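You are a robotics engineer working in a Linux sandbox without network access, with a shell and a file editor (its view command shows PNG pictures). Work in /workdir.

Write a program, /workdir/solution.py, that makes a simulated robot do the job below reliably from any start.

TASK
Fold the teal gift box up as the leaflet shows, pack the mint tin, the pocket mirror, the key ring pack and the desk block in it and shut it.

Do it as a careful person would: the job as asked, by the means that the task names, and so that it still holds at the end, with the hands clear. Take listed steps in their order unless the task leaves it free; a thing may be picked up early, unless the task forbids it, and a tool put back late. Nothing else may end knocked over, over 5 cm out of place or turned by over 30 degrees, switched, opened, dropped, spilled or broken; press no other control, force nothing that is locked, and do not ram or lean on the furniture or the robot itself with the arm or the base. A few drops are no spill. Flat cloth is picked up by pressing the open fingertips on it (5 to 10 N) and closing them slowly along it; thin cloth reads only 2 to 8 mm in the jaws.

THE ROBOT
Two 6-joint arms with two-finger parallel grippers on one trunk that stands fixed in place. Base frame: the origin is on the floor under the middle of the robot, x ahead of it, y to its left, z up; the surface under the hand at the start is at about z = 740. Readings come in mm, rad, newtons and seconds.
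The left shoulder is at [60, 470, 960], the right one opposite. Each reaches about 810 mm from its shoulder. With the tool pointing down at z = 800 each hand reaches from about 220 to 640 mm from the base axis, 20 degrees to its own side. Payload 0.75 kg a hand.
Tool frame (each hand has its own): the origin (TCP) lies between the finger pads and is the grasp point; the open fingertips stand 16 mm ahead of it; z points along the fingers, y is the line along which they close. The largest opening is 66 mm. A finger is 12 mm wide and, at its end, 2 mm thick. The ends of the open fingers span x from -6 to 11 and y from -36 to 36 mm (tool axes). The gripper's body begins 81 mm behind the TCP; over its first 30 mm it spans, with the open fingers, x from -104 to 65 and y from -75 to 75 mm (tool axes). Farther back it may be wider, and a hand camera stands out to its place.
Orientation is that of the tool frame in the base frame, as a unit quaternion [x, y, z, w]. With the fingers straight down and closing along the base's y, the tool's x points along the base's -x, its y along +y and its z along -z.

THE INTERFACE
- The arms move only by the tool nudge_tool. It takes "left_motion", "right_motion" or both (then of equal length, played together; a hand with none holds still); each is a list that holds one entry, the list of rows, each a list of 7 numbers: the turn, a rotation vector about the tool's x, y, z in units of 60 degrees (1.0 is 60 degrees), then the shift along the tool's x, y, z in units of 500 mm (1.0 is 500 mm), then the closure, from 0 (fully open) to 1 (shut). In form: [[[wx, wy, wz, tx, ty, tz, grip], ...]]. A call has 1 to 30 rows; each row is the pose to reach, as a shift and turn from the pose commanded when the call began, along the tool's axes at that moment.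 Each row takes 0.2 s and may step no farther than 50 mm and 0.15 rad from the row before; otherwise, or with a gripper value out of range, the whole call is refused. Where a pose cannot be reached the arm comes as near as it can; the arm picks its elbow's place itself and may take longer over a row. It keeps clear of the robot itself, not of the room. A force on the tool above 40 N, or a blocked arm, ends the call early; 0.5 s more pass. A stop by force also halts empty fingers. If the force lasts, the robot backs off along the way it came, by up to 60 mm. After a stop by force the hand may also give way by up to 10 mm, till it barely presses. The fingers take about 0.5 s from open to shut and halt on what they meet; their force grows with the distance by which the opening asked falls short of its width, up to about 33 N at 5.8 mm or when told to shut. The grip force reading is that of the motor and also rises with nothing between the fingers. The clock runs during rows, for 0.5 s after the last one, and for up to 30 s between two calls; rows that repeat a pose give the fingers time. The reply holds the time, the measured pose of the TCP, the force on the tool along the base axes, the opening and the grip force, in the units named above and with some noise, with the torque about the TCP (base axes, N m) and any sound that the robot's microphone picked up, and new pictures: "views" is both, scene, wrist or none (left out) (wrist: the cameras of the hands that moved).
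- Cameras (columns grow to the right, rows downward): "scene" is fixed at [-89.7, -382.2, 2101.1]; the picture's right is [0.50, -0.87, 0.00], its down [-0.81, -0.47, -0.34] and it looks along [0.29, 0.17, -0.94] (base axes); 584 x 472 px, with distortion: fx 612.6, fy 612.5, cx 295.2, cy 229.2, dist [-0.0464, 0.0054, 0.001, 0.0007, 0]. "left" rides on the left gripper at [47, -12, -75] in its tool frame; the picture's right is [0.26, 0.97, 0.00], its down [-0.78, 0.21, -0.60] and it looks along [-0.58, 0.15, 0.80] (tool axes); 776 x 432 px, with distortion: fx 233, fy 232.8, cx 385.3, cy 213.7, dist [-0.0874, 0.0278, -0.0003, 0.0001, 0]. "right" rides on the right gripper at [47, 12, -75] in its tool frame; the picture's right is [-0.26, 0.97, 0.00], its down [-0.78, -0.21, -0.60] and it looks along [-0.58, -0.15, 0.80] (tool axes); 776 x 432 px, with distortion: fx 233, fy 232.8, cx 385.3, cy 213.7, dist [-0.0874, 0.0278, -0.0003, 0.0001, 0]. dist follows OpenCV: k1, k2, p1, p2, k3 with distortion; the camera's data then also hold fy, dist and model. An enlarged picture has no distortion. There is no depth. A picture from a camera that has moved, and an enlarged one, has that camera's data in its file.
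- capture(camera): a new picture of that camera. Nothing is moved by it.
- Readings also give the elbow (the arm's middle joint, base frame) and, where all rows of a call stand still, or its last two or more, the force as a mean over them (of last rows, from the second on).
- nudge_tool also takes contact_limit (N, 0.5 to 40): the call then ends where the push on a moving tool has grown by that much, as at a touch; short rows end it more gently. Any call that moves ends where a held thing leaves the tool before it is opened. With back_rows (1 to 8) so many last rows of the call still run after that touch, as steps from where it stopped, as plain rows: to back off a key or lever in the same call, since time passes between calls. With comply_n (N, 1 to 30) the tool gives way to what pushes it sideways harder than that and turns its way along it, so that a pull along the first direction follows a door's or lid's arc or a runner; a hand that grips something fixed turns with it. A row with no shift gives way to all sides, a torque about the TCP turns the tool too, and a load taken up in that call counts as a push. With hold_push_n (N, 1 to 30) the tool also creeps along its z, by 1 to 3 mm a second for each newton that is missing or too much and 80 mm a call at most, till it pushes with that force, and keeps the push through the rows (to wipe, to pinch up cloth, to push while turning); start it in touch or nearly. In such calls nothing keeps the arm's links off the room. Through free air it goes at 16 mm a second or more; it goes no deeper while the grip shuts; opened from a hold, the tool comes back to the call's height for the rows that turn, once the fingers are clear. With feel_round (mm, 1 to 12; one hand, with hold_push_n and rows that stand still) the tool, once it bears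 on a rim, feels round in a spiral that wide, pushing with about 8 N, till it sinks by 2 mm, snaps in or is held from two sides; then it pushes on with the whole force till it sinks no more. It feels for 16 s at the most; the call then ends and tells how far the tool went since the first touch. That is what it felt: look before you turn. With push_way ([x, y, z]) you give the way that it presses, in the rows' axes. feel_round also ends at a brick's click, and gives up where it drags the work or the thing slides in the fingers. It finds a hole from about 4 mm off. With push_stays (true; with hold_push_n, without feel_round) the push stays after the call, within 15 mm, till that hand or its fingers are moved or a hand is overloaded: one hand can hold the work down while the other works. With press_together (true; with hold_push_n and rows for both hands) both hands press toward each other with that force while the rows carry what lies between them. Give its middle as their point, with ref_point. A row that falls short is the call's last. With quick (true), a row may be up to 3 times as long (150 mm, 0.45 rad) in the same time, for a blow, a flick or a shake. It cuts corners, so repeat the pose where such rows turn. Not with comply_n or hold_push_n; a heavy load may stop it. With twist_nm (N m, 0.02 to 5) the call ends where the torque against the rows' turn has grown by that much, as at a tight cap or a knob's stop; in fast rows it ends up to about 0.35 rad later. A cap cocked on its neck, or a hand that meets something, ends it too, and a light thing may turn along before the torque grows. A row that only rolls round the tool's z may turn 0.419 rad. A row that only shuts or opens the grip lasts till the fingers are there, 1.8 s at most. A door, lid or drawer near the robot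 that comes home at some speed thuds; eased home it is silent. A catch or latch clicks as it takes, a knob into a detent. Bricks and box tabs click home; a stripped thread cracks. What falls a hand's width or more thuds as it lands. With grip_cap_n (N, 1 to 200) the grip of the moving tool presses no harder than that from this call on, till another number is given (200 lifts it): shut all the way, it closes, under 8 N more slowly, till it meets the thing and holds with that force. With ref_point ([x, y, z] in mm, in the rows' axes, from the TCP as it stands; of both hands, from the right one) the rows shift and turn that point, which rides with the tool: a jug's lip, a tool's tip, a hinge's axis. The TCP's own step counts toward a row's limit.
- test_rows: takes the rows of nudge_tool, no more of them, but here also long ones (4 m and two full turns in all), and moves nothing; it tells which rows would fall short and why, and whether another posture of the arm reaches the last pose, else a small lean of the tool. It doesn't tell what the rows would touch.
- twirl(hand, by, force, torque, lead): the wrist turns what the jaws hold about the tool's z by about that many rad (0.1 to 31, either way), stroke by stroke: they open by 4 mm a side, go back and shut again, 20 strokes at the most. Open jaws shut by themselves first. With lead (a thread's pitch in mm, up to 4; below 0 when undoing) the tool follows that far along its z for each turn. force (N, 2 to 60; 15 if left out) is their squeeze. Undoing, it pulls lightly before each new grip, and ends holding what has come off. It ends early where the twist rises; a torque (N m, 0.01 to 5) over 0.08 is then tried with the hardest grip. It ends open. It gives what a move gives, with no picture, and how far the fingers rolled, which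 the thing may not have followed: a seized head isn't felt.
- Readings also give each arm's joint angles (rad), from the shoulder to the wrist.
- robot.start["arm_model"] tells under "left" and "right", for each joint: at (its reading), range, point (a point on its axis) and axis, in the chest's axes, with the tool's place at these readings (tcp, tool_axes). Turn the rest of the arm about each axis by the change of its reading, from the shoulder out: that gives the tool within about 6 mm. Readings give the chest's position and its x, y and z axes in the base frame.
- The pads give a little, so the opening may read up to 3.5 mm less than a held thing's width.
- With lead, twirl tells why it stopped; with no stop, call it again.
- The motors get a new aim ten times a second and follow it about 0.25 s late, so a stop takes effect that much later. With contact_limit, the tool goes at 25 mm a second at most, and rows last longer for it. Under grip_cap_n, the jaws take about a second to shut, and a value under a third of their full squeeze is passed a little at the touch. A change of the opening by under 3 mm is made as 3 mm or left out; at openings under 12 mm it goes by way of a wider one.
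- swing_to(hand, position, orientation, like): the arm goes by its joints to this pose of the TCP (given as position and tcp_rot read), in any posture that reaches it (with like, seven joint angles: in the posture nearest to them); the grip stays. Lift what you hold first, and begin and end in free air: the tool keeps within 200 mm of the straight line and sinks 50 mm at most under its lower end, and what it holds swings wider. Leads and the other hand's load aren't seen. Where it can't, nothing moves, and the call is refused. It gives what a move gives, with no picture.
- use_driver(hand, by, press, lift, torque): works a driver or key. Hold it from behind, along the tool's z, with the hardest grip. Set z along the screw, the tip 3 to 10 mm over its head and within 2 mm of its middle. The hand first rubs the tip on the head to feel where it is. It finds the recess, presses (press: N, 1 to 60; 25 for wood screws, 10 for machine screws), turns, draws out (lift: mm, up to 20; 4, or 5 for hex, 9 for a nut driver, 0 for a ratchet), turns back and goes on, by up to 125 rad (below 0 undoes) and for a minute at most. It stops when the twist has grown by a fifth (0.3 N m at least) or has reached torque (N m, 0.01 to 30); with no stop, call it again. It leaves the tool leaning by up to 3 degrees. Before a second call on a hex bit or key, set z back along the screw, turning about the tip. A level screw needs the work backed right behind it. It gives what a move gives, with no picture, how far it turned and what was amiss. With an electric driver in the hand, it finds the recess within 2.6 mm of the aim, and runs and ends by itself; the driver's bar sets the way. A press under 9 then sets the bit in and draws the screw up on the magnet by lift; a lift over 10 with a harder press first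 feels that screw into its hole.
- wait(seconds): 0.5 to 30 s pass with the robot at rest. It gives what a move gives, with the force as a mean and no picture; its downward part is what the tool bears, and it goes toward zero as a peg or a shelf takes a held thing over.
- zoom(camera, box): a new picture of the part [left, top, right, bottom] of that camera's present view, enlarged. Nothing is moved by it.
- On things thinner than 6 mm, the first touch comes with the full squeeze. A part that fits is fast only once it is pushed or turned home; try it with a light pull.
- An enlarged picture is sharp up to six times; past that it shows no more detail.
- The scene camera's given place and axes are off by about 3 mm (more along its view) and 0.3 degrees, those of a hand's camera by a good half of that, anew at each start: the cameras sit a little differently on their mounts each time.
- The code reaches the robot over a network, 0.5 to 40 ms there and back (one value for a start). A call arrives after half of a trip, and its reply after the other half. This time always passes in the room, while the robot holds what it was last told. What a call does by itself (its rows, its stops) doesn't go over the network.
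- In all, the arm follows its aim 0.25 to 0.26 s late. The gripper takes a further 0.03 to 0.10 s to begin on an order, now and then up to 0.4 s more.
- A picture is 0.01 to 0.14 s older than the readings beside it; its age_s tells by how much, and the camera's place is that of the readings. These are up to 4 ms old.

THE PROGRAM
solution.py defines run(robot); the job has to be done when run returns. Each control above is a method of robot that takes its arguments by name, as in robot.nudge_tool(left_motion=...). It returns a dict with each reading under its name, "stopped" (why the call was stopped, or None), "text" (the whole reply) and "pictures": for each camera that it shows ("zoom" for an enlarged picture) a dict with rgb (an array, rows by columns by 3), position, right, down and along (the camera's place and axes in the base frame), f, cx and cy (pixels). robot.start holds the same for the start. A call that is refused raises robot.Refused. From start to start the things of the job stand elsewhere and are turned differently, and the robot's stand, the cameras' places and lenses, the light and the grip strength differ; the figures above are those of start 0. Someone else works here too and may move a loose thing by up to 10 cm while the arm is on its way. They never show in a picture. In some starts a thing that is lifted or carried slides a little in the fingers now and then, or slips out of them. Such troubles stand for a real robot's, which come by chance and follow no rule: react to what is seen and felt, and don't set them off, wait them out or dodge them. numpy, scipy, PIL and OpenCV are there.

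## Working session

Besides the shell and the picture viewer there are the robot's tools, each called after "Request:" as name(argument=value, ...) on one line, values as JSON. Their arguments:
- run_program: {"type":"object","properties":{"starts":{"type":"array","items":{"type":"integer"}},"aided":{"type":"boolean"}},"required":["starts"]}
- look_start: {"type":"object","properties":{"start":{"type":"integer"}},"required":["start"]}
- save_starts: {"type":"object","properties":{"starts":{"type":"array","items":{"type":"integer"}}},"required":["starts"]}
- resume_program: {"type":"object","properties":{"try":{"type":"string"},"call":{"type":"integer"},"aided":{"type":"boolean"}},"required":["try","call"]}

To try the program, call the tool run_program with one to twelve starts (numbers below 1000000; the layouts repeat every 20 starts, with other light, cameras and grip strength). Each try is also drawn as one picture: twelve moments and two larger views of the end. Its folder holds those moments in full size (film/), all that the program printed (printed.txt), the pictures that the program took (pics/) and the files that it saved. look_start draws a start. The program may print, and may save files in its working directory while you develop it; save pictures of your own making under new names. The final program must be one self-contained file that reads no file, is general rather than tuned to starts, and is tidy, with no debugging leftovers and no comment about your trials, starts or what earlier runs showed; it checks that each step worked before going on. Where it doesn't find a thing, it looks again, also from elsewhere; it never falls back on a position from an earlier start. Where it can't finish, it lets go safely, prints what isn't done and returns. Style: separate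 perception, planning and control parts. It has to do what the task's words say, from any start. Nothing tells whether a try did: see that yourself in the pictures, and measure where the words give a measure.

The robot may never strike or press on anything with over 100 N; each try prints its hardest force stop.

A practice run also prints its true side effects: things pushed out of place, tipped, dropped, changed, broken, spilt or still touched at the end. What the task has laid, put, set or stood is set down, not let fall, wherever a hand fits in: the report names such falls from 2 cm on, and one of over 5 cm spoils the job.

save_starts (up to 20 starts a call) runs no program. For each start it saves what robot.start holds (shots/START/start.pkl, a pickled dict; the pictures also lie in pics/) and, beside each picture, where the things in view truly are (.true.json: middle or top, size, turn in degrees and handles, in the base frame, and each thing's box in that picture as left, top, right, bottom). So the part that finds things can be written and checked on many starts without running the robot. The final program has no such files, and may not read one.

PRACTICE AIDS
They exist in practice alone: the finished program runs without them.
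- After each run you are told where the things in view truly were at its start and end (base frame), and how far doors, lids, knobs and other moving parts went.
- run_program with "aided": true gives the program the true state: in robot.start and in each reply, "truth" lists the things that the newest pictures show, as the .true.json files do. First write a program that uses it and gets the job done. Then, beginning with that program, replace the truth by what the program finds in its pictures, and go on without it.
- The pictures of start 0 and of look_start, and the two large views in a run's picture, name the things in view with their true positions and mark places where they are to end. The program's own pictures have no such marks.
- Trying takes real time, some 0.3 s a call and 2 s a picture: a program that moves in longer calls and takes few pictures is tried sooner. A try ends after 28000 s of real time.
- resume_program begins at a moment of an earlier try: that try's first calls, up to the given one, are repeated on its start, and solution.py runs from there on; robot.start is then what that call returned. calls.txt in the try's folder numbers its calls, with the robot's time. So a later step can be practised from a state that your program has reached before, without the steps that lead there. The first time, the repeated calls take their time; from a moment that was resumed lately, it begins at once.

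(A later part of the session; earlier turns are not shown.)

```bash
cd /workdir && cat src/40_planning.py
```

```text
# ============================================================================
# Planning
#
# A plan is a list of steps. Each gives the tool's true pose, the opening to
# ask for, and the force and torque that the tool is to put on the work.
# ============================================================================

MAX_OPENING = 66.0
FINGERTIP = 16.0
TRAVEL_HEIGHT = 130.0
SHOULDERS = {'left': np.array([60.0, 470.0, 960.0]), 'right': np.array([60.0, -470.0, 960.0])}

Step = namedtuple('Step', 'tool opening wrench rows', defaults=(None, np.zeros(6), 1))


def tool_axes(closing, toward=X, lean=0.0):
    """Fingers down and closing along one direction, then the hand leant toward another."""
    closing = unit([closing[0], closing[1], 0])
    upright = np.stack([np.cross(UP, closing), closing, -UP], 1)
    return turn(np.cross(UP, toward), lean) @ upright


def fingertip(point, rotation, opening=None, push=(0, 0, 0), aside=0.0, rows=1):
    """The step that puts a fingertip, so far aside of the tool's axis, at a point."""
    lever = rotation @ [0, aside, FINGERTIP]
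    wrench = np.r_[push, np.cross(lever, push) / 1000]
    return Step(pose(point - lever, rotation), opening, wrench, rows)


def reaching_axes(side, *points):
    """The natural orientation for pressing at these points, leant as the reach needs."""
    spans = [(point - SHOULDERS[side]) * [1, 1, 0] for point in points]
    span = max(spans, key=norm)
    lean = math.degrees(math.asin(np.clip((norm(span) - 565) / 216, 0, 0.65)))
    return tool_axes(np.cross(UP, span), -span, lean)


def parking_pose(side):
    sign = 1 if side == 'left' else -1
    return pose([300, sign * 330, TABLE + 240], tool_axes(turn(UP, -sign * 30) @ Y))


class Slide:
    """Steps that press a spot of the box and slide it from one pose to another."""
    PRESS = 9.0

    def __init__(self, side, start, goal, spot):
        self.path = [apply(blend(start, goal, share), [*spot, CARD]) for share in (0, 0.3, 0.6, 1)]
        self.rotation = reaching_axes(side, *self.path)
        self.down = -self.PRESS * UP
        self.pull = self.down + 0.4 * self.PRESS * unit(self.path[-1] - self.path[0] + 1e-6)
        self.end = self.path[-1]

    def above(self):
        return fingertip(self.path[0] + 75 * UP, self.rotation, 0)

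    def touch(self):
        return [fingertip(self.path[0] + 4 * UP, self.rotation),
                fingertip(self.path[0], self.rotation, push=self.down, rows=3)]

    def draw(self):
        return [fingertip(point, self.rotation, push=self.pull) for point in self.path + [self.end]]

    def make_up(self, moved):
        """Aim past the end by as much as the hand has trailed."""
        self.end = self.end + (self.path[-1] - self.path[0] - moved) * [1, 1, 0]

    def finish(self):
        return [fingertip(self.end, self.rotation, push=self.pull, rows=3),
                fingertip(self.end + 8 * UP, self.rotation, rows=2),
                fingertip(self.end + 75 * UP, self.rotation)]


class FlapStroke:
    """Steps that fold a flap up from the table with one hand.

    The inner fingertip pins the card just inside the crease and the outer
    finger takes the flap's edge. The hand then rolls about the inner tip.
    """
    LEVEL, INSET, PRESS = -2.5, 5.0, 33.0

    def __init__(self, box, names, along, sign):
        crease, self.outward = box.crease(names[0])
        self.origin = crease + CARD / 2 * UP + along * np.cross(UP, self.outward)
        self.sign = sign
        self.angle = sum(box.angles[name] for name in names)
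        last = PANELS[names[-1]]
        edge = apply(box.panel_frames()[names[-1]], last.crease + last.width * last.outward)
        self.reach = max((edge - crease) @ self.outward, 0.0)
        self.span = self.reach + self.INSET - 1
        self.deep = last.width
        self.wide = min(self.span + 9, MAX_OPENING)

    def step(self, inset, roll, width, opening=None, height=0.0, press=0.0, rows=1):
        rotation = tool_axes(self.sign * self.outward, -self.outward, roll)
        point = self.origin - (inset + 1) * self.outward + height * UP
        push = -press * (UP + 0.06 * self.outward)
        return fingertip(point, rotation, opening, push, -self.sign * (width / 2 + 1), rows)

    def above(self, height, rows=1):
        return self.step(self.INSET, self.LEVEL, self.wide, self.wide, height, rows=rows)

    def take_edge(self):
        return [self.step(self.INSET, self.LEVEL, self.wide, press=8, rows=2),
                self.step(self.INSET, self.LEVEL, self.wide, press=self.PRESS, rows=3),
                self.step(self.INSET, self.LEVEL, self.span, max(self.span - 14, 0), press=self.PRESS),
                self.step(self.INSET, self.LEVEL, self.span, press=self.PRESS, rows=4)]

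    def lift(self, start, end, per_row):
        return [self.step(self.INSET, roll, self.span, press=self.PRESS)
                for roll in np.linspace(start, end, math.ceil((end - start) / per_row) + 1)[1:]]

    def let_down(self, roll):
        """Roll back until the crease no longer pushes, then let go."""
        held = self.angle + roll + 5
        slack = max(roll - held + springback(held), 3)
        return [self.step(self.INSET, slack, self.span, press=12, rows=5),
                self.step(self.INSET, slack, self.span, height=4, rows=2),
                self.step(self.INSET + 3, slack, self.wide, self.wide, height=6, rows=2),
                self.step(self.INSET + 3, 0, self.wide, height=75, rows=4)]

    def pinch(self, press):
        return [self.step(self.INSET, self.LEVEL, self.wide, press=press, rows=3),
                self.step(2, 0, CARD, 0, press=press, rows=6),
                self.step(2, 0, CARD, 0, press=press, rows=3)]

    def roll_over(self, roll):
        """With the flap pinched, roll clear of the table, so that the card follows freely."""
        return [self.step(2, 0, CARD, height=1.5, rows=4)] + [
            self.step(2, part, CARD, height=1.5)
            for part in np.linspace(0, roll, math.ceil(roll / 3) + 1)[1:]]

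    def roll_back(self, start, end):
        steps = [self.step(2, roll, CARD, height=1.5)
                 for roll in np.linspace(start, end, math.ceil((start - end) / 7) + 1)[1:]]
        return steps + [self.step(2, end, CARD, height=4, rows=2),
                        self.step(14, end, 30, 30, height=6, rows=3),
                        self.step(14, 0, 30, height=70, rows=4)]

    def astride(self, height, press=0.0, rows=1):
        return self.step(self.deep, 2, MAX_OPENING, MAX_OPENING, height, press, rows)

    def leaning(self, angle, press, rows):
        """With the inner tip far inside the crease, the outer finger holds the flap at an angle."""
        roll = float(np.clip(angle - 84, 2, 44))
        radius = self.deep if angle - roll < 90 else (self.deep * sin(roll) + 1) / sin(angle - roll)
        width = min(self.deep * cos(roll) + radius * cos(angle - roll) + 0.5, MAX_OPENING)
        return self.step(self.deep, roll, width, width, press=press, rows=rows)

    def fold_over(self, angle):
        return ([self.astride(5), self.astride(0, self.PRESS, rows=4)]
                + [self.leaning(part, self.PRESS, 2 if part < 125 else 4)
                   for part in np.linspace(self.angle, angle, 11)])

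    def come_back(self, angle):
        steps = [self.leaning(part, np.interp(part, [95, angle], [12, 24]), 2)
                 for part in np.linspace(angle, 85, 8)]
        return ([step._replace(opening=min(step.opening + 8, MAX_OPENING)) for step in steps]
                + [self.astride(0, 10, rows=2), self.astride(5, rows=2), self.astride(75)])


class Carry:
    """Steps that take a standing wall by its faces and slide the box to a pose."""

    def __init__(self, box, name, goal, sign):
        crease, outward = box.crease(name)
        rotation = tool_axes(sign * outward, outward, 90 - box.angles[name])
        self.grasp = fingertip(crease - 20 * rotation[:, 2], rotation).tool
        self.path = [blend(box.frame, goal, share) @ inv(box.frame) @ self.grasp
                     for share in (0.25, 0.5, 0.75, 1)]

    @staticmethod
    def over(tool):
        return shifted(tool, -55 * tool[:3, 2])

    def take(self):
        return [Step(self.grasp), Step(self.grasp, 0, rows=3), Step(self.grasp, rows=2)]

    def draw(self):
        return [Step(tool) for tool in self.path] + [Step(self.path[-1], rows=2)]

    def leave(self):
        return [Step(self.path[-1], 34, rows=3), Step(self.over(self.path[-1]))]


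class EarStroke:
    """Steps that swing an ear inward with one hand.

    The inner fingertip pins the box where the ear is to end, and the outer
    finger closes toward it along an arc about the ear's crease. The hand leans
    more and more away from the side wall on the way.
    """
    PRESS = 24.0

    def __init__(self, box, name, sign):
        self.hinge, self.along = box.crease(name)
        self.inward = -box.crease(PANELS[name].parent)[1]
        self.sign = sign
        angle = box.angles[name]
        self.start = angle - (27 if angle < 66 else 22)
        self.end, *self.leans = (104, 0, 0) if angle < 35 else (139, 0, 18) if angle < 66 else (150, 12, 30)
        self.radius = min(31.5 / sin((self.end + 4 - self.start) / 2), 42)
        self.pin = self.on_arc(self.end + 4, self.radius + 3)

    def on_arc(self, angle, radius):
        point = self.hinge + radius * (cos(angle) * self.along + sin(angle) * self.inward)
        return np.array([point[0], point[1], TABLE + CARD])

    def step(self, angle, height=0.0, press=0.0, rows=1):
        share = (angle - self.start) / (self.end - self.start)
        outer = self.on_arc(angle, self.radius + 6 * share - 3)
        outward, width = unit(outer - self.pin), min(norm(outer - self.pin), MAX_OPENING)
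        away = unit(((outer + self.pin) / 2 - self.hinge) * [1, 1, 0])
        lean = np.interp(share, [0, 0.8], self.leans)
        rotation = turn(np.cross(UP, away), lean) @ tool_axes(self.sign * outward, -outward, 3)
        return fingertip(self.pin + (height + 6 * sin(lean)) * UP, rotation, width, -press * UP,
                         -self.sign * (width / 2 + 1), rows)

    def sweep(self, start, end, press):
        count = math.ceil(abs(end - start) / 10)
        return [self.step(angle, 0, press) for angle in np.linspace(start, end, count + 1)[1:]]

    def swing_in(self):
        return ([self.step(self.start, 5), self.step(self.start, 0, self.PRESS, rows=3)]
                + self.sweep(self.start, self.end - 7, self.PRESS))

    def swing_back(self):
        free = max(springback(self.end) - 20, self.start)
        return (self.sweep(self.end - 7, free, self.PRESS)
                + [self.step(free, 5, rows=2), self.step(free, 70)])


class EarPush:
    """Steps that push an ear far in with the closed fingers, while the other hand holds the box."""
    RADIUS, HEIGHT, END = 44.0, 24.0, 155.0

    def __init__(self, box, name, sign):
        self.hinge, self.along = box.crease(name)
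        self.inward = -box.crease(PANELS[name].parent)[1]
        behind = unit((self.along + self.inward) * [1, 1, 0])
        self.rotation = tool_axes(sign * behind, behind, 21)
        self.start = box.angles[name] - 30

    def step(self, angle, height=0.0, force=0.0, rows=1):
        point = self.hinge + self.RADIUS * (cos(angle) * self.along + sin(angle) * self.inward)
        point[2] = TABLE + self.HEIGHT + height
        push = force * (cos(angle) * self.inward - sin(angle) * self.along)
        return fingertip(point, self.rotation, 0, push, rows=rows)

    def push(self):
        return [self.step(self.start, rows=3)] + [
            self.step(angle, force=np.interp(angle, [80, self.END], [0, 3]), rows=2)
            for angle in np.linspace(self.start, self.END, 7)[1:]]

    def leave(self):
        return [self.step(angle, rows=2) for angle in (130, 105, 80)] + [self.step(75, 70)]


class Press:
    """Steps that press down on a point with the closed fingers."""

    def __init__(self, point, rotation, force):
        self.point, self.rotation, self.force = point, rotation, force

    def above(self, height=85, rows=1):
        return fingertip(self.point + height * UP, self.rotation, 0, rows=rows)

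    def press(self, brace=np.zeros(3), rows=1):
        return fingertip(self.point, self.rotation, push=brace - self.force * UP, rows=rows)

    def take(self):
        return [self.above(4), self.press(rows=5)]

    def leave(self):
        return [self.above(4, rows=4), self.above()]


def hold_from_behind(box):
    back = box.direction(Y)
    return Press(box.point(30, 45, CARD + 2.5), tool_axes(np.cross(back, UP), back, 25), 30)


def hold_from_front(box):
    point = box.point(15, -35, CARD + 2)
    toward = (SHOULDERS['left'] - point) * [1, 1, 0]
    return Press(point, tool_axes(box.direction(-Y), toward, 23), 26)


def press_ridge(box, force):
    rotation = tool_axes(box.direction([1, 0.3, 0]), box.direction(Y), 28)
    return Press(box.point(-84, -96, 56 - force / 12), rotation, force)


class FrontWall:
    """Steps that raise the front wall and roll the inner wall over the ears.

    The outer finger holds the front wall and the inner fingertip guides the
    inner wall. Their places are given as (out from the crease, up from the table).
    """
    LEAN, GRIP = 38.0, 42.0

    def __init__(self, box, sign, along=0.0):
        crease, self.outward = box.crease('front wall')
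        self.origin, self.sign = crease - CARD / 2 * UP + along * box.direction(X), sign
        self.rest = box.angles['front wall']

    def step(self, outer, lean, width, push=(0, 0), opening=None, rows=1):
        rotation = tool_axes(self.sign * self.outward, self.outward, lean)
        point = self.origin + outer[0] * self.outward + outer[1] * UP
        return fingertip(point, rotation, width if opening is None else opening,
                         push[0] * self.outward + push[1] * UP, self.sign * width / 2, rows)

    def under(self, angle, rows=1):
        """The outer fingertip under the wall at this angle, with the push that it takes."""
        force = 0.22 * max(angle - max(self.rest, springback(angle)), 0)
        return self.step((self.GRIP * cos(angle) + 1.5, self.GRIP * sin(angle) + 1), self.LEAN,
                         MAX_OPENING, (-force * sin(angle), force * cos(angle)), rows=rows)

    def entry(self, distance):
        """The outer fingertip just outside the wall, drawn back along the tool."""
        start = (66, 1) if self.rest < 20 else (52 * cos(self.rest - 15), 52 * sin(self.rest - 15))
        return self.step((start[0] + distance * sin(self.LEAN), start[1] + distance * cos(self.LEAN)),
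                         self.LEAN, MAX_OPENING)

    def scoop(self):
        if self.rest >= 20:
            return [self.under(self.rest, rows=3)]
        return [self.step((68, 1), self.LEAN, MAX_OPENING, (0, -4), rows=2),
                self.step((50, 1), self.LEAN, MAX_OPENING, (-3, -2), rows=4),
                self.step((45, 6), self.LEAN, MAX_OPENING, (-3, 2), rows=3)]

    def raise_wall(self):
        angles = (20, 35, 50, 65, 77, 86)
        return [self.under(angle, rows=4) for angle in angles if angle > self.rest]

    def lower_wall(self):
        self.rest = springback(86)
        return [self.under(angle, rows=2) for angle in (75, 60, 45)] + [self.entry(0), self.entry(70)]

    def roll_over(self):
        steps = [self.step((2.5, 46), 42, width, (-8, 0), rows=3) for width in (MAX_OPENING, 54)]
        for angle in (155, 170, 185, 200, 215, 230, 245, 258):
            top = np.interp(angle, [155, 258], [10, 50])
            inner = np.array([-6.4 * sin(top) + 38 * cos(angle), 52 + 6.4 * cos(top) + 38 * sin(angle)])
            span = np.array([2.0, min(44, inner[1] + 6)]) - inner
            force = np.interp(angle, [155, 258], [0, 6])
            push = (-8 - force * sin(angle), force * cos(angle))
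            steps.append(self.step(inner + span, max(-heading(span), 0), norm(span), push, rows=4))
        return steps

    def squeeze(self, height, press=0.0):
        return [self.step((1.5, height), 0, 9.4, (0, -press), 0, rows=4)] * 2

    def leave(self):
        return [self.step((1.5, 16), 0, 9.4, opening=0, rows=4),
                self.step((14, 20), 0, 34, rows=3), self.step((14, 100), 0, 34)]

    def backstop(self, distance=0.0, away=0.0):
        """The closed fingers stand before the finished wall, so that the box cannot slide."""
        outer = 4 + away + distance * sin(self.LEAN), 40 + distance * cos(self.LEAN)
        return self.step(outer, self.LEAN, 0)

    def tucking(self, *places):
        return [self.step(place, 42, 0, rows=3) for place in places]

    def tuck(self):
        """The closed fingers reach over the wall and push the lid's flap in."""
        return self.tucking((14, 42), (11, 78), (-5, 78), (-15, 77), (-15, 77))

    def guide_down(self):
        return self.tucking((-12, 69), (-9.5, 63))

    def back_to_wall(self):
        return self.tucking((14, 70), (14, 42), (4, 40))


class LidLift:
    """Steps that take the lid by its flap and crease it and the back wall a little."""

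    def __init__(self, box, sign):
        self.box = box
        self.flap = Carry(box, 'lid flap', box.frame, sign)
        self.held = inv(box.panel_frames()['lid flap']) @ self.flap.grasp

    def at(self, total):
        frames = self.box.panel_frames(**{'back wall': 0.44 * total, 'lid': 0.56 * total})
        return Step(frames['lid flap'] @ self.held, rows=2)

    def up(self):
        return [self.at(total) for total in (3, 8, 15, 22, 30, 37, 44, 50, 56)
                if total > self.box.lid_angle]

    def down(self):
        steps = [self.at(total) for total in (48, 40, 32, 25)]
        return steps + [Step(steps[-1].tool, 40, rows=3), Step(self.flap.over(steps[-1].tool))]


class LidSweep:
    """Steps that push the lid up and over with one fingertip behind it.

    The fingertip keeps to one place on the lid, so that the back wall leads.
    Angles are those of the lid to the table; tables give, for some of them, the
    back wall's share and the hand's lean.
    """

    def __init__(self, box, sign, along, walls, leans):
        self.box, self.sign, self.along = box, sign, along
        self.back, self.first = box.direction(Y), box.lid_angle
        self.leans = np.transpose(leans)
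        self.walls = np.transpose([(self.first, box.angles['back wall'])]
                                  + [pair for pair in walls if pair[0] > self.first + 8])

    def at(self, total, off=0.0, force=None, rows=1):
        wall, lean = np.interp(total, *self.walls), np.interp(total, *self.leans)
        panel = PANELS['lid']
        frame = self.box.panel_frames(**{'back wall': wall, 'lid': total - wall})['lid']
        edge = apply(frame, panel.crease + panel.width * Y - CARD / 2 * UP)
        slope = max(total, 111 - lean)
        normal = cos(slope) * UP - sin(slope) * self.back
        down = -cos(slope) * self.back - sin(slope) * UP
        point = edge + (panel.width - self.along) * down - (off + 2) * normal
        point[2] = max(point[2], TABLE + 5)
        if force is None:
            force = np.interp(total, [self.first, max(150, self.first + 1)], [0, 300 / self.along])
        return fingertip(point, tool_axes(self.sign * self.back, self.back, lean), 0,
                         force * normal, rows=rows)

    def entry(self, total):
        """Clear of the lid's edge, from where the fingers slide in behind it."""
        tool = self.at(total, 22).tool
        return Step(shifted(tool, (self.along - 225) * tool[:3, 2]), 0)

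    def enter(self):
        return [self.at(self.first, 22), self.at(self.first, 8, rows=2)]

    def sweep(self, start, end, off=0.0, stride=4.0):
        count = max(math.ceil(abs(end - start) / stride), 1)
        return [self.at(total, off) for total in np.linspace(start, end, count + 1)[1:]]

    def reached(self, tool):
        """The lid's angle when the hand is at this pose."""
        return min(np.arange(self.first, 181), key=lambda total: gap(self.at(total).tool, tool)[0])


def raising_sweep(box, sign):
    return LidSweep(box, sign, 160, [(115, 64)], [(40, 45), (100, 33)])


def shutting_sweep(box, sign):
    return LidSweep(box, sign, 120, [(115, 78), (132, 91), (180, 91)],
                    [(45, 58), (115, 36), (150, 30), (180, 20)])


class Transfer:
    """Steps that take an item across its narrow way and set it down in its slot in the box.

    The hand leans toward the box's front for the reach, with its camera on the low side.
    """
    HOVER = 78.0

    def __init__(self, box, name, sight, spin, lean):
        self.item, self.lean = ITEMS[name], lean
        self.source = pose([sight.x, sight.y, ITEM_BOTTOM], turn(UP, sight.yaw + spin))
        self.slot = pose(box.point(*self.item.slot), box.frame[:3, :3] @ turn(UP, 180))

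    def step(self, frame, height=0.0, opening=None, rows=1):
        across, along = frame[:3, 0], frame[:3, 1]
        point = frame[:3, 3] - 7 * sin(self.lean) * along + (3 + 7 * sin(self.lean) + height) * UP
        return fingertip(point, tool_axes(across, along, self.lean), opening, rows=rows)

    def hover(self):
        return self.step(self.source, self.HOVER, MAX_OPENING)

    def descend(self):
        return [self.step(self.source, 26, rows=2), self.step(self.source, 26)]

    def take(self):
        return [self.step(self.source, rows=4), self.step(self.source), self.step(self.source, 0, 0),
                self.step(self.source, rows=6)]

    def lift(self):
        return [self.step(self.source, 68, rows=5)]

    def over_slot(self):
        return self.step(self.slot, 68)

    def lower(self):
        return [self.step(self.slot, 24, rows=3), self.step(self.slot, 24)]

    def set_down(self):
        return [self.step(self.slot, 5, rows=2), self.step(self.slot, -1, rows=3)]

    def leave(self):
        opening = min(self.item.width + 9, MAX_OPENING)
        return [self.step(self.slot, 0, opening), self.step(self.slot, rows=3),
                self.step(self.slot, self.HOVER, rows=5)]


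def calibration_poses(side, box):
    """Poses from which a hand's camera sees the flat blank in different ways."""
    sign = 1 if side == 'right' else -1
    middle = min(box.frame[1, 3], -60) if side == 'right' else max(box.frame[1, 3] + 110, -20)
    return [pose([x, middle - sign * aside, TABLE + height],
                 tool_axes(turn(UP, sign * yaw) @ Y, turn(UP, sign * toward) @ -X, lean))
            for x, aside, height, lean, toward, yaw in (
                (330, 0, 150, 0, 0, 0), (300, 120, 130, 0, 0, 60), (400, 40, 120, 30, 90, 90),
                (320, 110, 220, 15, 180, 20), (390, -10, 100, 25, 60, 10), (300, 0, 110, 25, 90, 50))]


def survey_poses(again):
    """Poses from which the left camera looks over the table's left half."""
    places = ((330, 150, 0), (440, 160, 0), (400, 210, -70)) if not again else (
        (340, 20, 0), (450, 60, 0), (360, 290, 0), (470, 280, 0))
    return [pose([x, y, TABLE + 190], tool_axes(turn(UP, yaw) @ Y)) for x, y, yaw in places]


def overlooking_pose(box):
    """The pose from which the left camera sees into the box over its front wall."""
    front = box.direction(-Y)
    return fingertip(box.point(0, -55, 165), tool_axes(np.cross(front, UP), front, 14)).tool
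```

```bash
cd /workdir && cat src/60_job.py
```

```text
# ============================================================================
# The job
# ============================================================================

class GiveUp(Exception):
    """A step could not be done."""


def attempts(count, complaint):
    yield from range(count)
    raise GiveUp(complaint)


# Where the box has to stand (x, y, yaw) so that the hands reach each part of the work.
FAR_SIDE = table_pose(340, -218, 178)
NEAR_SIDE = table_pose(388, -218, 174)
EARS = table_pose(370, -212, 180)
FRONT_WALL = table_pose(330, -205, 180)
LOCKING = table_pose(335, -140, 180)
FAR_WING = table_pose(365, -140, 180)
NEAR_WING = table_pose(405, -140, 180)
PACKING = table_pose(328, -124, 190)


class Job:
    def __init__(self, robot):
        self.rig = Rig(robot)
        self.hands = self.rig.hands
        self.scene = View(robot.start['pictures']['scene'], camera_pose(robot.start['pictures']['scene']))
        self.scene_error = np.eye(4)
        self.box = Box(table_pose(350, -170, 175))
        self.sights = {}

    def steps(self):
        return [('finding the blank', self.find_blank),
                ('folding the far side', self.fold_far_side),
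                ('folding the near side', self.fold_near_side),
                ('folding the ears', self.fold_ears),
                ('raising the front wall', self.raise_front),
                ('locking the front wall', self.lock_front),
                ('creasing the wings and the flap', self.crease_lid_flaps),
                ('raising the back wall', self.raise_back),
                ('packing the items', self.pack),
                ('shutting the lid', self.shut)]

    # ---- seeing ----

    def scene_view(self, margin=60):
        """The scene camera's picture, enlarged about the box."""
        frames = self.box.panel_frames()
        corners = np.vstack([apply(frames[name], panel.outline) for name, panel in PANELS.items()])
        pixels = self.scene.pixels(np.vstack([corners + margin * way for way in (X, -X, Y, -Y)]))
        size = np.array(self.scene.evidence.shape[::-1], float)
        low, high = np.clip([pixels.min(0), pixels.max(0)], 0, size)
        half = size / 2 * max(((high - low) / size).max(), 0.2)
        middle = np.clip((low + high) / 2, half, size - half)
        picture = self.rig.scene_picture([*(middle - half), *(middle + half)])
        return View(picture, self.scene_error @ camera_pose(picture))

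    def hand_view(self, side):
        picture, mount = self.rig.hand_picture(side)
        hand = self.hands[side]
        return View(picture, hand.tool @ mount @ hand.mount, (1.5, 0.4))

    def look(self, side, *searches):
        """Find the box and its folds, as they lie to the given hand."""
        views = [self.hand_view(side), self.scene_view()]
        fit = track(self.box, views, searches)
        if sum(fit.matches) < 70:
            raise Stopped('the box is not seen clearly')
        error = views[0].eye @ inv(fit.eyes[0])
        below = np.r_[self.hands[side].tool[:2, 3], TABLE]
        level = shifted(about(below, turn(UP, heading(error[:3, 0]))), (apply(error, below) - below) * [1, 1, 0])
        self.box = Box(level @ fit.box.frame, fit.box.angles)

    # ---- moving ----

    def choose(self, side, options, steps_of):
        """Of several ways to do a thing, the reachable one that turns the wrist least."""
        hand, best = self.hands[side], None
        for option in options:
            steps = steps_of(option)
            joints, cost = hand.chain.posture(steps[0].tool), 0.0
            for step in steps:
                if joints is not None:
                    joints = hand.chain.inverse(step.tool, joints)
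                if joints is not None:
                    cost = max(cost, abs(joints[5]) + 0.3 * abs(joints[5] - hand.aim[5]))
            if joints is not None and (best is None or cost < best[0]):
                best = cost, option
        if best is None:
            raise Stopped(f'the {side} hand cannot reach its work')
        return best[1]

    def withdraw(self, side):
        """Let go after a stop and rise clear of the work."""
        hand = self.hands[side]
        start = hand.tool
        if start[2, 3] < TABLE + 85:
            wider = min(hand.width + 12, MAX_OPENING) if hand.width > 1 else 0
            for step in (Step(shifted(start, 5 * UP), wider, rows=3),
                         Step(shifted(start, 45 * UP - 45 * start[:3, 2]))):
                with contextlib.suppress(Stopped):
                    self.rig.move(**{side: [step]})
        self.rig.anchor(side)

    @contextlib.contextmanager
    def guard(self, *sides):
        """If a motion is stopped, take these hands off the work and go on after the block."""
        try:
            yield
        except Stopped:
            for side in sides:
                self.withdraw(side)

    def park(self, side):
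        if gap(self.hands[side].tool, parking_pose(side))[0] > 40:
            self.rig.travel(side, parking_pose(side))

    def stands_at(self, station, leeway=16):
        shift, swing = gap(self.box.frame, station)
        return shift < leeway and swing < leeway / 220

    def bring_to(self, station):
        if self.stands_at(station):
            return
        if self.box.angles['left side'] < 70:
            self.drag(station)
        else:
            self.carry(station)
        self.box.frame = station

    def drag(self, goal):
        """Press both ends of the blank and slide it to a pose."""
        plans = {'left': Slide('left', self.box.frame, goal, (0, -172)),
                 'right': Slide('right', self.box.frame, goal, (-65, 178))}
        for side, plan in plans.items():
            self.rig.travel(side, plan.above().tool, 0)
        self.rig.move(**{side: plan.touch() for side, plan in plans.items()})
        before = {side: self.hands[side].tool for side in plans}
        self.rig.move(pace=18, **{side: plan.draw() for side, plan in plans.items()})
        for side, plan in plans.items():
            plan.make_up((self.hands[side].tool - before[side])[:3, 3])
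        self.rig.move(pace=18, **{side: plan.finish() for side, plan in plans.items()})
        self.park('left')

    def carry(self, goal):
        """Shift and turn the box by a standing side, which is the far one if the hand reaches it."""
        def plan_for(sign):
            return Carry(self.box, wall, goal, sign)

        too_far = norm((self.box.crease('left side')[0] - SHOULDERS['right'])[:2]) > 580
        wall = 'right side' if too_far and self.box.angles['right side'] > 70 else 'left side'
        sign = self.choose('right', (1, -1), lambda sign: plan_for(sign).take() + plan_for(sign).draw())
        self.rig.travel('right', Carry.over(plan_for(sign).grasp), 44, height=90)
        self.look('right')
        plan = plan_for(sign)
        self.rig.move(right=[Step(plan.over(plan.grasp))] + plan.take(), grip_cap_n=20)
        self.rig.move(pace=16, right=plan.draw())
        self.rig.move(right=plan.leave())

    # ---- the blank ----

    def find_blank(self):
        """Find the flat blank, and learn from it how far off the arms' readings are."""
        view = self.scene
        for _ in attempts(3, 'the blank is not found'):
            self.box.frame = locate(self.box, [view], reach=220, swing=60)
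            fit = track(self.box, [view], [])
            if fit.matches[0] > 150:
                break
            for side in self.hands:
                self.park(side)
            view = self.scene_view(margin=600)
        self.box = fit.box
        sightings = []
        for side, other in (('right', 'left'), ('left', 'right')):
            self.park(other)
            self.learn_arm(side, sightings)

    def learn_arm(self, side, sightings):
        hand, seen = self.hands[side], 0
        for _ in attempts(2, f'the {side} camera does not see the blank'):
            for goal in calibration_poses(side, self.box):
                with self.guard(side):
                    self.rig.travel(side, goal, MAX_OPENING, height=0)
                    seen += self.add_sighting(hand, sightings)
            if seen >= 4:
                return

    def add_sighting(self, hand, sightings):
        self.box = track(self.box, [self.scene_view()], []).box
        picture, mount = self.rig.hand_picture(hand.side)
        found = sight_blank(self.box, View(picture, hand.tool @ mount @ hand.mount, (15, 4)))
        if found is None:
            return False
        sightings.append(Sighting(hand.side, hand.joints, mount, inv(self.scene_error) @ found[0], found[1]))
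        chains = {side: arm.chain for side, arm in self.hands.items()}
        arms, scene_error = calibrate(chains, sightings, self.box.point(0, 90))
        for side, arm in self.hands.items():
            arm.offsets, arm.mount = arms[side]
        self.box.frame = scene_error @ inv(self.scene_error) @ self.box.frame
        self.scene_error = scene_error
        return True

    # ---- flaps ----

    def fold_flap(self, names, goal, station, searches, along=0.0, roll=48):
        """Fold a flap up from the table stroke by stroke, until it stays at the goal angle."""
        def stroke_for(sign):
            return FlapStroke(self.box, names, along, sign)

        deepest = overfold(goal + 7)
        for _ in attempts(14, f'the {names[-1]} does not come up'):
            with self.guard('right', 'left'):
                self.bring_to(station)
                sign = self.choose('right', (1, -1), lambda sign: [
                    stroke_for(sign).step(2, part, CARD) for part in (0, 25, roll)])
                self.rig.travel('right', stroke_for(sign).above(75).tool, MAX_OPENING, height=90)
                self.look('right', *searches)
                stroke = stroke_for(sign)
                if stroke.angle >= goal:
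                    return
                if not self.stands_at(station, 24):
                    continue
                if stroke.angle < 22:
                    self.pry(stroke, stroke.angle < 3.5 * len(names))
                elif stroke.angle < 68:
                    self.pinch_and_roll(stroke, roll, 6 * (len(names) - 1))
                    roll = min(roll + 4, 48)
                else:
                    self.fold_over(stroke, deepest)
                    deepest = min(deepest + 4, 168)

    def approach_flap(self, stroke):
        self.rig.move(right=[stroke.above(60), stroke.above(6), stroke.above(6)])
        self.rig.trim('right')

    def pry(self, stroke, flat):
        """A flap that lies flat gives the fingertip little hold, so it is lifted gently."""
        self.approach_flap(stroke)
        self.rig.move(right=stroke.take_edge() + stroke.lift(stroke.LEVEL, 3, 2), grip_cap_n=10)
        if flat:
            stages = (3, 10, 1.5, 17, 3), (10, 17, 1, 18, 3), (17, 47, 1.2, 19, 6)
        else:
            stages = (3, 20, 3, 17, 0), (20, 47, 2, 20, 6)
        for start, end, per_row, squeeze, pause in stages:
            self.rig.move(right=stroke.lift(start, end, per_row), pace=45, grip_cap_n=squeeze)
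            if stroke.angle < 10 and self.hands['right'].squeeze < 3:
                break
            if pause:
                self.rig.wait(pause)
        self.rig.move(right=stroke.let_down(end), pace=45)

    def pinch_and_roll(self, stroke, roll, slack):
        self.approach_flap(stroke)
        self.rig.move(right=stroke.pinch(26), grip_cap_n=200)
        self.rig.move(right=stroke.roll_over(roll), pace=45)
        self.rig.wait(8)
        self.rig.move(right=stroke.roll_back(roll, springback(90 + roll) - 88 - slack), pace=45)

    def fold_over(self, stroke, angle):
        self.rig.move(right=[stroke.astride(70), stroke.astride(56, rows=2)])
        self.rig.trim('right')
        self.rig.move(right=stroke.fold_over(angle), pace=45, grip_cap_n=200)
        self.rig.wait(8)
        self.rig.move(right=stroke.come_back(angle), pace=45)

    def fold_side(self, hand, station, along):
        searches = [angles_of(hand + ' side', 0, 104)] + [
            angles_of(f'{hand} {end} ear', -50, 10) for end in ('front', 'back')]
        self.fold_flap([hand + ' side'], 86, station, searches, along)

    def fold_far_side(self):
        self.fold_side('left', FAR_SIDE, 0)

    def fold_near_side(self):
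        self.fold_side('right', NEAR_SIDE, -65)

    def fold_ears(self):
        for name, goal in (('right front ear', 79), ('left front ear', 79),
                           ('left back ear', 62), ('right back ear', 62)):
            self.fold_ear(name, goal)

    def fold_ear(self, name, goal):
        def stroke_for(sign):
            return EarStroke(self.box, name, sign)

        strokes = 0
        for _ in attempts(9, f'the {name} does not fold in'):
            with self.guard('right'):
                self.bring_to(EARS)
                sign = self.choose('right', (1, -1), lambda sign: stroke_for(sign).swing_in())
                stroke = stroke_for(sign)
                self.rig.travel('right', stroke.step(stroke.start, 75).tool, MAX_OPENING, height=90)
                self.look('right', angles_of(name, -60, 110))
                if self.box.angles[name] >= goal - 5 * max(strokes - 2, 0):
                    return
                stroke = stroke_for(sign)
                self.rig.move(right=[stroke.step(stroke.start, 65)] * 2)
                self.rig.move(right=stroke.swing_in(), grip_cap_n=15)
                self.rig.wait(4)
                self.rig.move(right=stroke.swing_back())
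                self.box.angles[name] = springback(stroke.end)
                strokes += 1

    # ---- the front wall ----

    def look_at_front(self, side):
        shapes = [(11, 56), (29, 72), (45, 75), (84, 95)]
        self.look(side, [{'front wall': float(angle), 'wall top': top, 'inner wall': inner}
                         for angle in range(0, 93, 3) for top, inner in shapes],
                  angles_of('left side', 72, 96), angles_of('right side', 72, 96))

    def get_under_front(self, station, along):
        """Hold the base with the right hand and bring the left one down before the front wall."""
        self.bring_to(station)
        sign = self.choose('left', (1, -1), lambda sign: FrontWall(self.box, sign, along).raise_wall())
        self.rig.travel('right', hold_from_behind(self.box).above().tool, 0, height=90)
        self.look_at_front('right')
        hold = hold_from_behind(self.box)
        self.rig.move(right=[hold.above()] + hold.take())
        self.rig.travel('left', FrontWall(self.box, sign, along).entry(90).tool, MAX_OPENING)
        self.look_at_front('left')
        plan = FrontWall(self.box, sign, along)
        self.rig.move(left=[plan.entry(70), plan.entry(8), plan.entry(8)], grip_cap_n=200)
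        self.rig.trim('left')
        return hold, plan

    def work_front(self, hold, steps, **options):
        """The left hand works while the right one braces the base against it."""
        braces = [hold.press(-0.5 * step.wrench[:3] * [1, 1, 0]) for step in steps]
        self.rig.move(left=steps, right=braces, **options)

    def raise_front(self):
        """Crease the inner wall, then the front wall, so that both stay part way up."""
        search = [{'wall top': 0.15 * angle, 'inner wall': 0.85 * angle} for angle in range(0, 111, 2)]
        self.fold_flap(['wall top', 'inner wall'], 58, EARS, [search], roll=34)
        for _ in attempts(4, 'the front wall does not come up'):
            with self.guard('left', 'right'):
                hold, plan = self.get_under_front(FRONT_WALL, 0)
                self.work_front(hold, plan.scoop() + plan.raise_wall())
                self.rig.wait(6)
                self.work_front(hold, plan.lower_wall())
                self.rig.move(right=hold.leave())
                self.look_at_front('left')
            self.park('left')
            if self.box.angles['front wall'] > 30:
                return

    def lock_front(self):
        """Roll the inner wall over the ears and press its tabs home."""
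        left = self.hands['left']
        for _ in attempts(6, 'the tabs of the front wall do not click'):
            with self.guard('right', 'left'):
                hold, plan = self.get_under_front(LOCKING, 70)
                self.work_front(hold, plan.scoop() + plan.raise_wall())
                if gap(left.tool, left.aimed_tool)[0] > 2.5:
                    self.rig.trim('left')
                self.work_front(hold, plan.roll_over())
                self.work_front(hold, plan.squeeze(24, 6) + plan.squeeze(24, 6)[:1], grip_cap_n=12)
                self.rig.move(right=hold.leave())
                self.press_tabs(plan)
                self.rig.move(left=plan.leave())
            self.park('left')
            with self.guard('right'):
                self.rig.travel('right', hold_from_behind(self.box).above().tool, height=110)
                self.look_at_front('right')
                if self.box.angles['front wall'] > 82:
                    return

    def press_tabs(self, plan):
        """The left hand pinches both walls at one end; the right one presses the other end down."""
        left, back = self.hands['left'], self.box.direction(Y)
        self.box.frame = shifted(self.box.frame, 0.75 * ((left.tool - left.aimed_tool)[:3, 3] @ back) * back)
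        ridge = press_ridge(self.box, 0)
        self.rig.travel('right', ridge.above(44).tool, 0, height=110)
        self.rig.move(right=[ridge.above(6, rows=3)] * 2)
        self.rig.trim('right')
        self.rig.move(right=[press_ridge(self.box, force).press(rows=3) for force in (16, 26, 34, 38, 38)])
        clicks = self.rig.clicks
        for height, force in ((18, 20), (10, 28)):
            self.rig.move(left=plan.squeeze(height, force))
        if self.rig.clicks == clicks:
            self.rig.wait(5)
        away = Step(shifted(ridge.above(80).tool, 150 * back))
        self.rig.move(right=[ridge.above(5, rows=5), ridge.above(50), away])

    # ---- the back wall and the lid ----

    def crease_lid_flaps(self):
        """The wings must stand square to enter the box; the flap stays wider, so that it grips."""
        for name, goal, station, along in (('left lid wing', 88, FAR_WING, 20),
                                           ('right lid wing', 88, NEAR_WING, -28),
                                           ('lid flap', 72, NEAR_WING, -12)):
            self.fold_flap([name], goal, station, [angles_of(name, 0, 108)], along)

    def look_at_lid(self, side):
        self.look(side, [{'back wall': float(wall), 'lid': float(total - wall)}
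                         for total in range(0, 185, 4)
                         for wall in (min(share * total, 89) for share in (0.45, 0.58, 0.72))])

    def raise_back(self):
        """With the left hand on the base: clear the back ears out of the way, then raise the back wall."""
        for _ in attempts(5, 'the back wall does not come up'):
            with self.guard('right', 'left'):
                self.bring_to(PACKING)
                self.rig.travel('right', shifted(hold_from_behind(self.box).above().tool,
                                                 120 * self.box.direction(Y) + 60 * UP), 0, height=90)
                self.rig.travel('left', hold_from_front(self.box).above().tool, 0)
                self.look_at_lid('left')
                hold = hold_from_front(self.box)
                self.rig.move(left=[hold.above()] + hold.take())
                if self.box.lid_angle < 8:
                    for name in ('right back ear', 'left back ear'):
                        self.push_ear(name)
                    self.lift_lid()
                self.raise_lid()
                self.rig.move(left=hold.leave())
                self.look_at_lid('left')
                if self.box.lid_angle > 32:
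                    return

    def push_ear(self, name):
        for pushes in range(3):
            sign = self.choose('right', (1, -1), lambda sign: EarPush(self.box, name, sign).push())
            plan = EarPush(self.box, name, sign)
            self.rig.travel('right', plan.step(min(plan.start, 50), 70).tool, 0, height=90)
            self.look('right', angles_of(name, 30, 116))
            if self.box.angles[name] > 88 or pushes == 2:
                return
            plan = EarPush(self.box, name, sign)
            self.rig.move(right=[plan.step(plan.start, 70)] + plan.push())
            self.rig.trim('right')
            self.rig.wait(5)
            self.rig.move(right=plan.leave())

    def lift_lid(self):
        sign = self.choose('right', (1, -1), lambda sign: LidLift(self.box, sign).up())
        self.rig.travel('right', Carry.over(LidLift(self.box, sign).flap.grasp), 44, height=90)
        self.look('right')
        plan = LidLift(self.box, sign)
        self.rig.move(right=[Step(Carry.over(plan.flap.grasp))] + plan.flap.take(), grip_cap_n=20)
        self.rig.move(right=plan.up())
        self.rig.wait(5)
        self.rig.move(right=plan.down())
        self.look_at_lid('right')
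        if self.box.lid_angle < 8:
            raise Stopped('the lid has sunk back')

    def get_behind_lid(self, sweep_for, end):
        sign = self.choose('right', (1, -1), lambda sign: sweep_for(self.box, sign).sweep(
            self.box.lid_angle, end, stride=15))
        plan = sweep_for(self.box, sign)
        self.rig.travel('right', plan.entry(plan.first).tool, 0, height=150 + 0.9 * plan.first)
        self.rig.move(right=plan.enter())
        return plan

    def raise_lid(self):
        plan = self.get_behind_lid(raising_sweep, 115)
        self.rig.move(right=plan.sweep(plan.first, 115))
        self.rig.wait(6)
        self.rig.move(right=plan.sweep(115, 48, 3, stride=8) + [plan.at(44, 30), plan.entry(40)])

    # ---- packing ----

    def survey_items(self, again):
        views = []
        for goal in survey_poses(again):
            self.rig.travel('left', goal, MAX_OPENING)
            views.append(self.hand_view('left'))
        self.sights = find_items(views + self.views_into_box(), (400, 90), 290)

    def views_into_box(self):
        self.rig.travel('left', overlooking_pose(self.box), MAX_OPENING)
        return [self.hand_view('left')]

    def is_packed(self, name, views):
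        sight = item_candidates(views, name, self.box.point(*ITEMS[name].slot), 14, 1.0)[0]
        return sight.score > CLEARLY_SEEN

    def pack(self):
        for name in ITEMS:
            for number in attempts(6, f'the {name} is not in the box'):
                with self.guard('left'):
                    if number or name not in self.sights:
                        self.survey_items(number > 0 and number % 2 == 0)
                    self.transfer(name)
                    if self.is_packed(name, self.views_into_box()):
                        break

    def transfer(self, name):
        def plan_for(way):
            return Transfer(self.box, name, self.sights[name], *way)

        def key_steps(way):
            plan = plan_for(way)
            return [plan.hover()] + plan.take()[:1]

        left, item = self.hands['left'], ITEMS[name]
        lean = 28 if item.slot[1] > 0 else 16
        way = self.choose('left', [(spin, lean) for spin in range(0, 360, item.spin)], key_steps)
        self.rig.travel('left', plan_for(way).hover().tool, MAX_OPENING, height=100)
        self.sights[name] = find_item_near(self.hand_view('left'), name, self.sights[name])
        if self.sights[name].score < CLEARLY_SEEN:
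            raise Stopped(f'the {name} is not where it was')
        plan = plan_for(way)
        self.rig.move(left=plan.descend())
        self.rig.trim('left')
        self.rig.move(left=plan.take(), grip_cap_n=9)
        if abs(left.width - item.width + 1) > 5:
            raise Stopped(f'the {name} is not in the fingers')
        self.rig.move(left=plan.lift(), loaded=True)
        self.rig.travel('left', plan.over_slot().tool, height=0, loaded=True)
        self.rig.move(left=plan.lower(), loaded=True)
        self.rig.trim('left')
        self.rig.move(left=plan.set_down())
        self.rig.move(left=plan.leave())

    # ---- shutting ----

    def shut(self):
        for _ in attempts(5, 'the lid does not stay shut'):
            with self.guard('left', 'right'):
                self.sweep_shut()
            for side in self.hands:
                self.park(side)
            self.rig.wait(5)
            with self.guard():
                self.look_at_lid('right')
                if self.box.lid_angle > 174:
                    return

    def sweep_shut(self):
        sign = self.choose('left', (1, -1), lambda sign: FrontWall(self.box, sign).tuck())
        self.rig.travel('left', FrontWall(self.box, sign).backstop(70, 8).tool, 0)
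        self.look_at_lid('left')
        front = FrontWall(self.box, sign)
        self.rig.move(left=[front.backstop(70, 8), front.backstop(0, 8), front.backstop(0, 8)])
        self.rig.trim('left')
        self.rig.move(left=[front.backstop()] * 2)
        lid = self.get_behind_lid(shutting_sweep, 180)
        try:
            self.rig.move(right=lid.sweep(lid.first, 163))
            self.rig.move(left=front.tuck())
            self.rig.move(right=[lid.at(168, rows=3), lid.at(172, rows=3)], left=front.guide_down())
            self.rig.move(left=front.back_to_wall())
            self.rig.move(right=lid.sweep(172, 178))
            self.rig.move(right=[lid.at(180, 0, force, rows=4) for force in (10, 10, 24, 24)])
            self.rig.wait(3)
            self.rig.move(right=[lid.at(180, 3, 0, rows=4), lid.at(180, 20, 0, rows=4), lid.at(180, 60, 0)])
        except Stopped:
            self.rig.move(right=lid.sweep(lid.reached(self.hands['right'].tool), 95, 6, stride=8))
            raise
        self.rig.move(left=[front.backstop(0, 8), front.backstop(80, 8)])

    def let_go(self):
        for side in self.hands:
            with contextlib.suppress(Stopped, self.rig.robot.Refused):
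                self.withdraw(side)
                self.park(side)


def run(robot):
    job = Job(robot)
    steps = job.steps()
    for number, (_, step) in enumerate(steps):
        try:
            step()
        except (GiveUp, Stopped, robot.Refused) as reason:
            job.let_go()
            print(f'Stopped: {reason}. Not done:', ', '.join(name for name, _ in steps[number:]))
            return
    print('The box is folded, packed and shut.')
```

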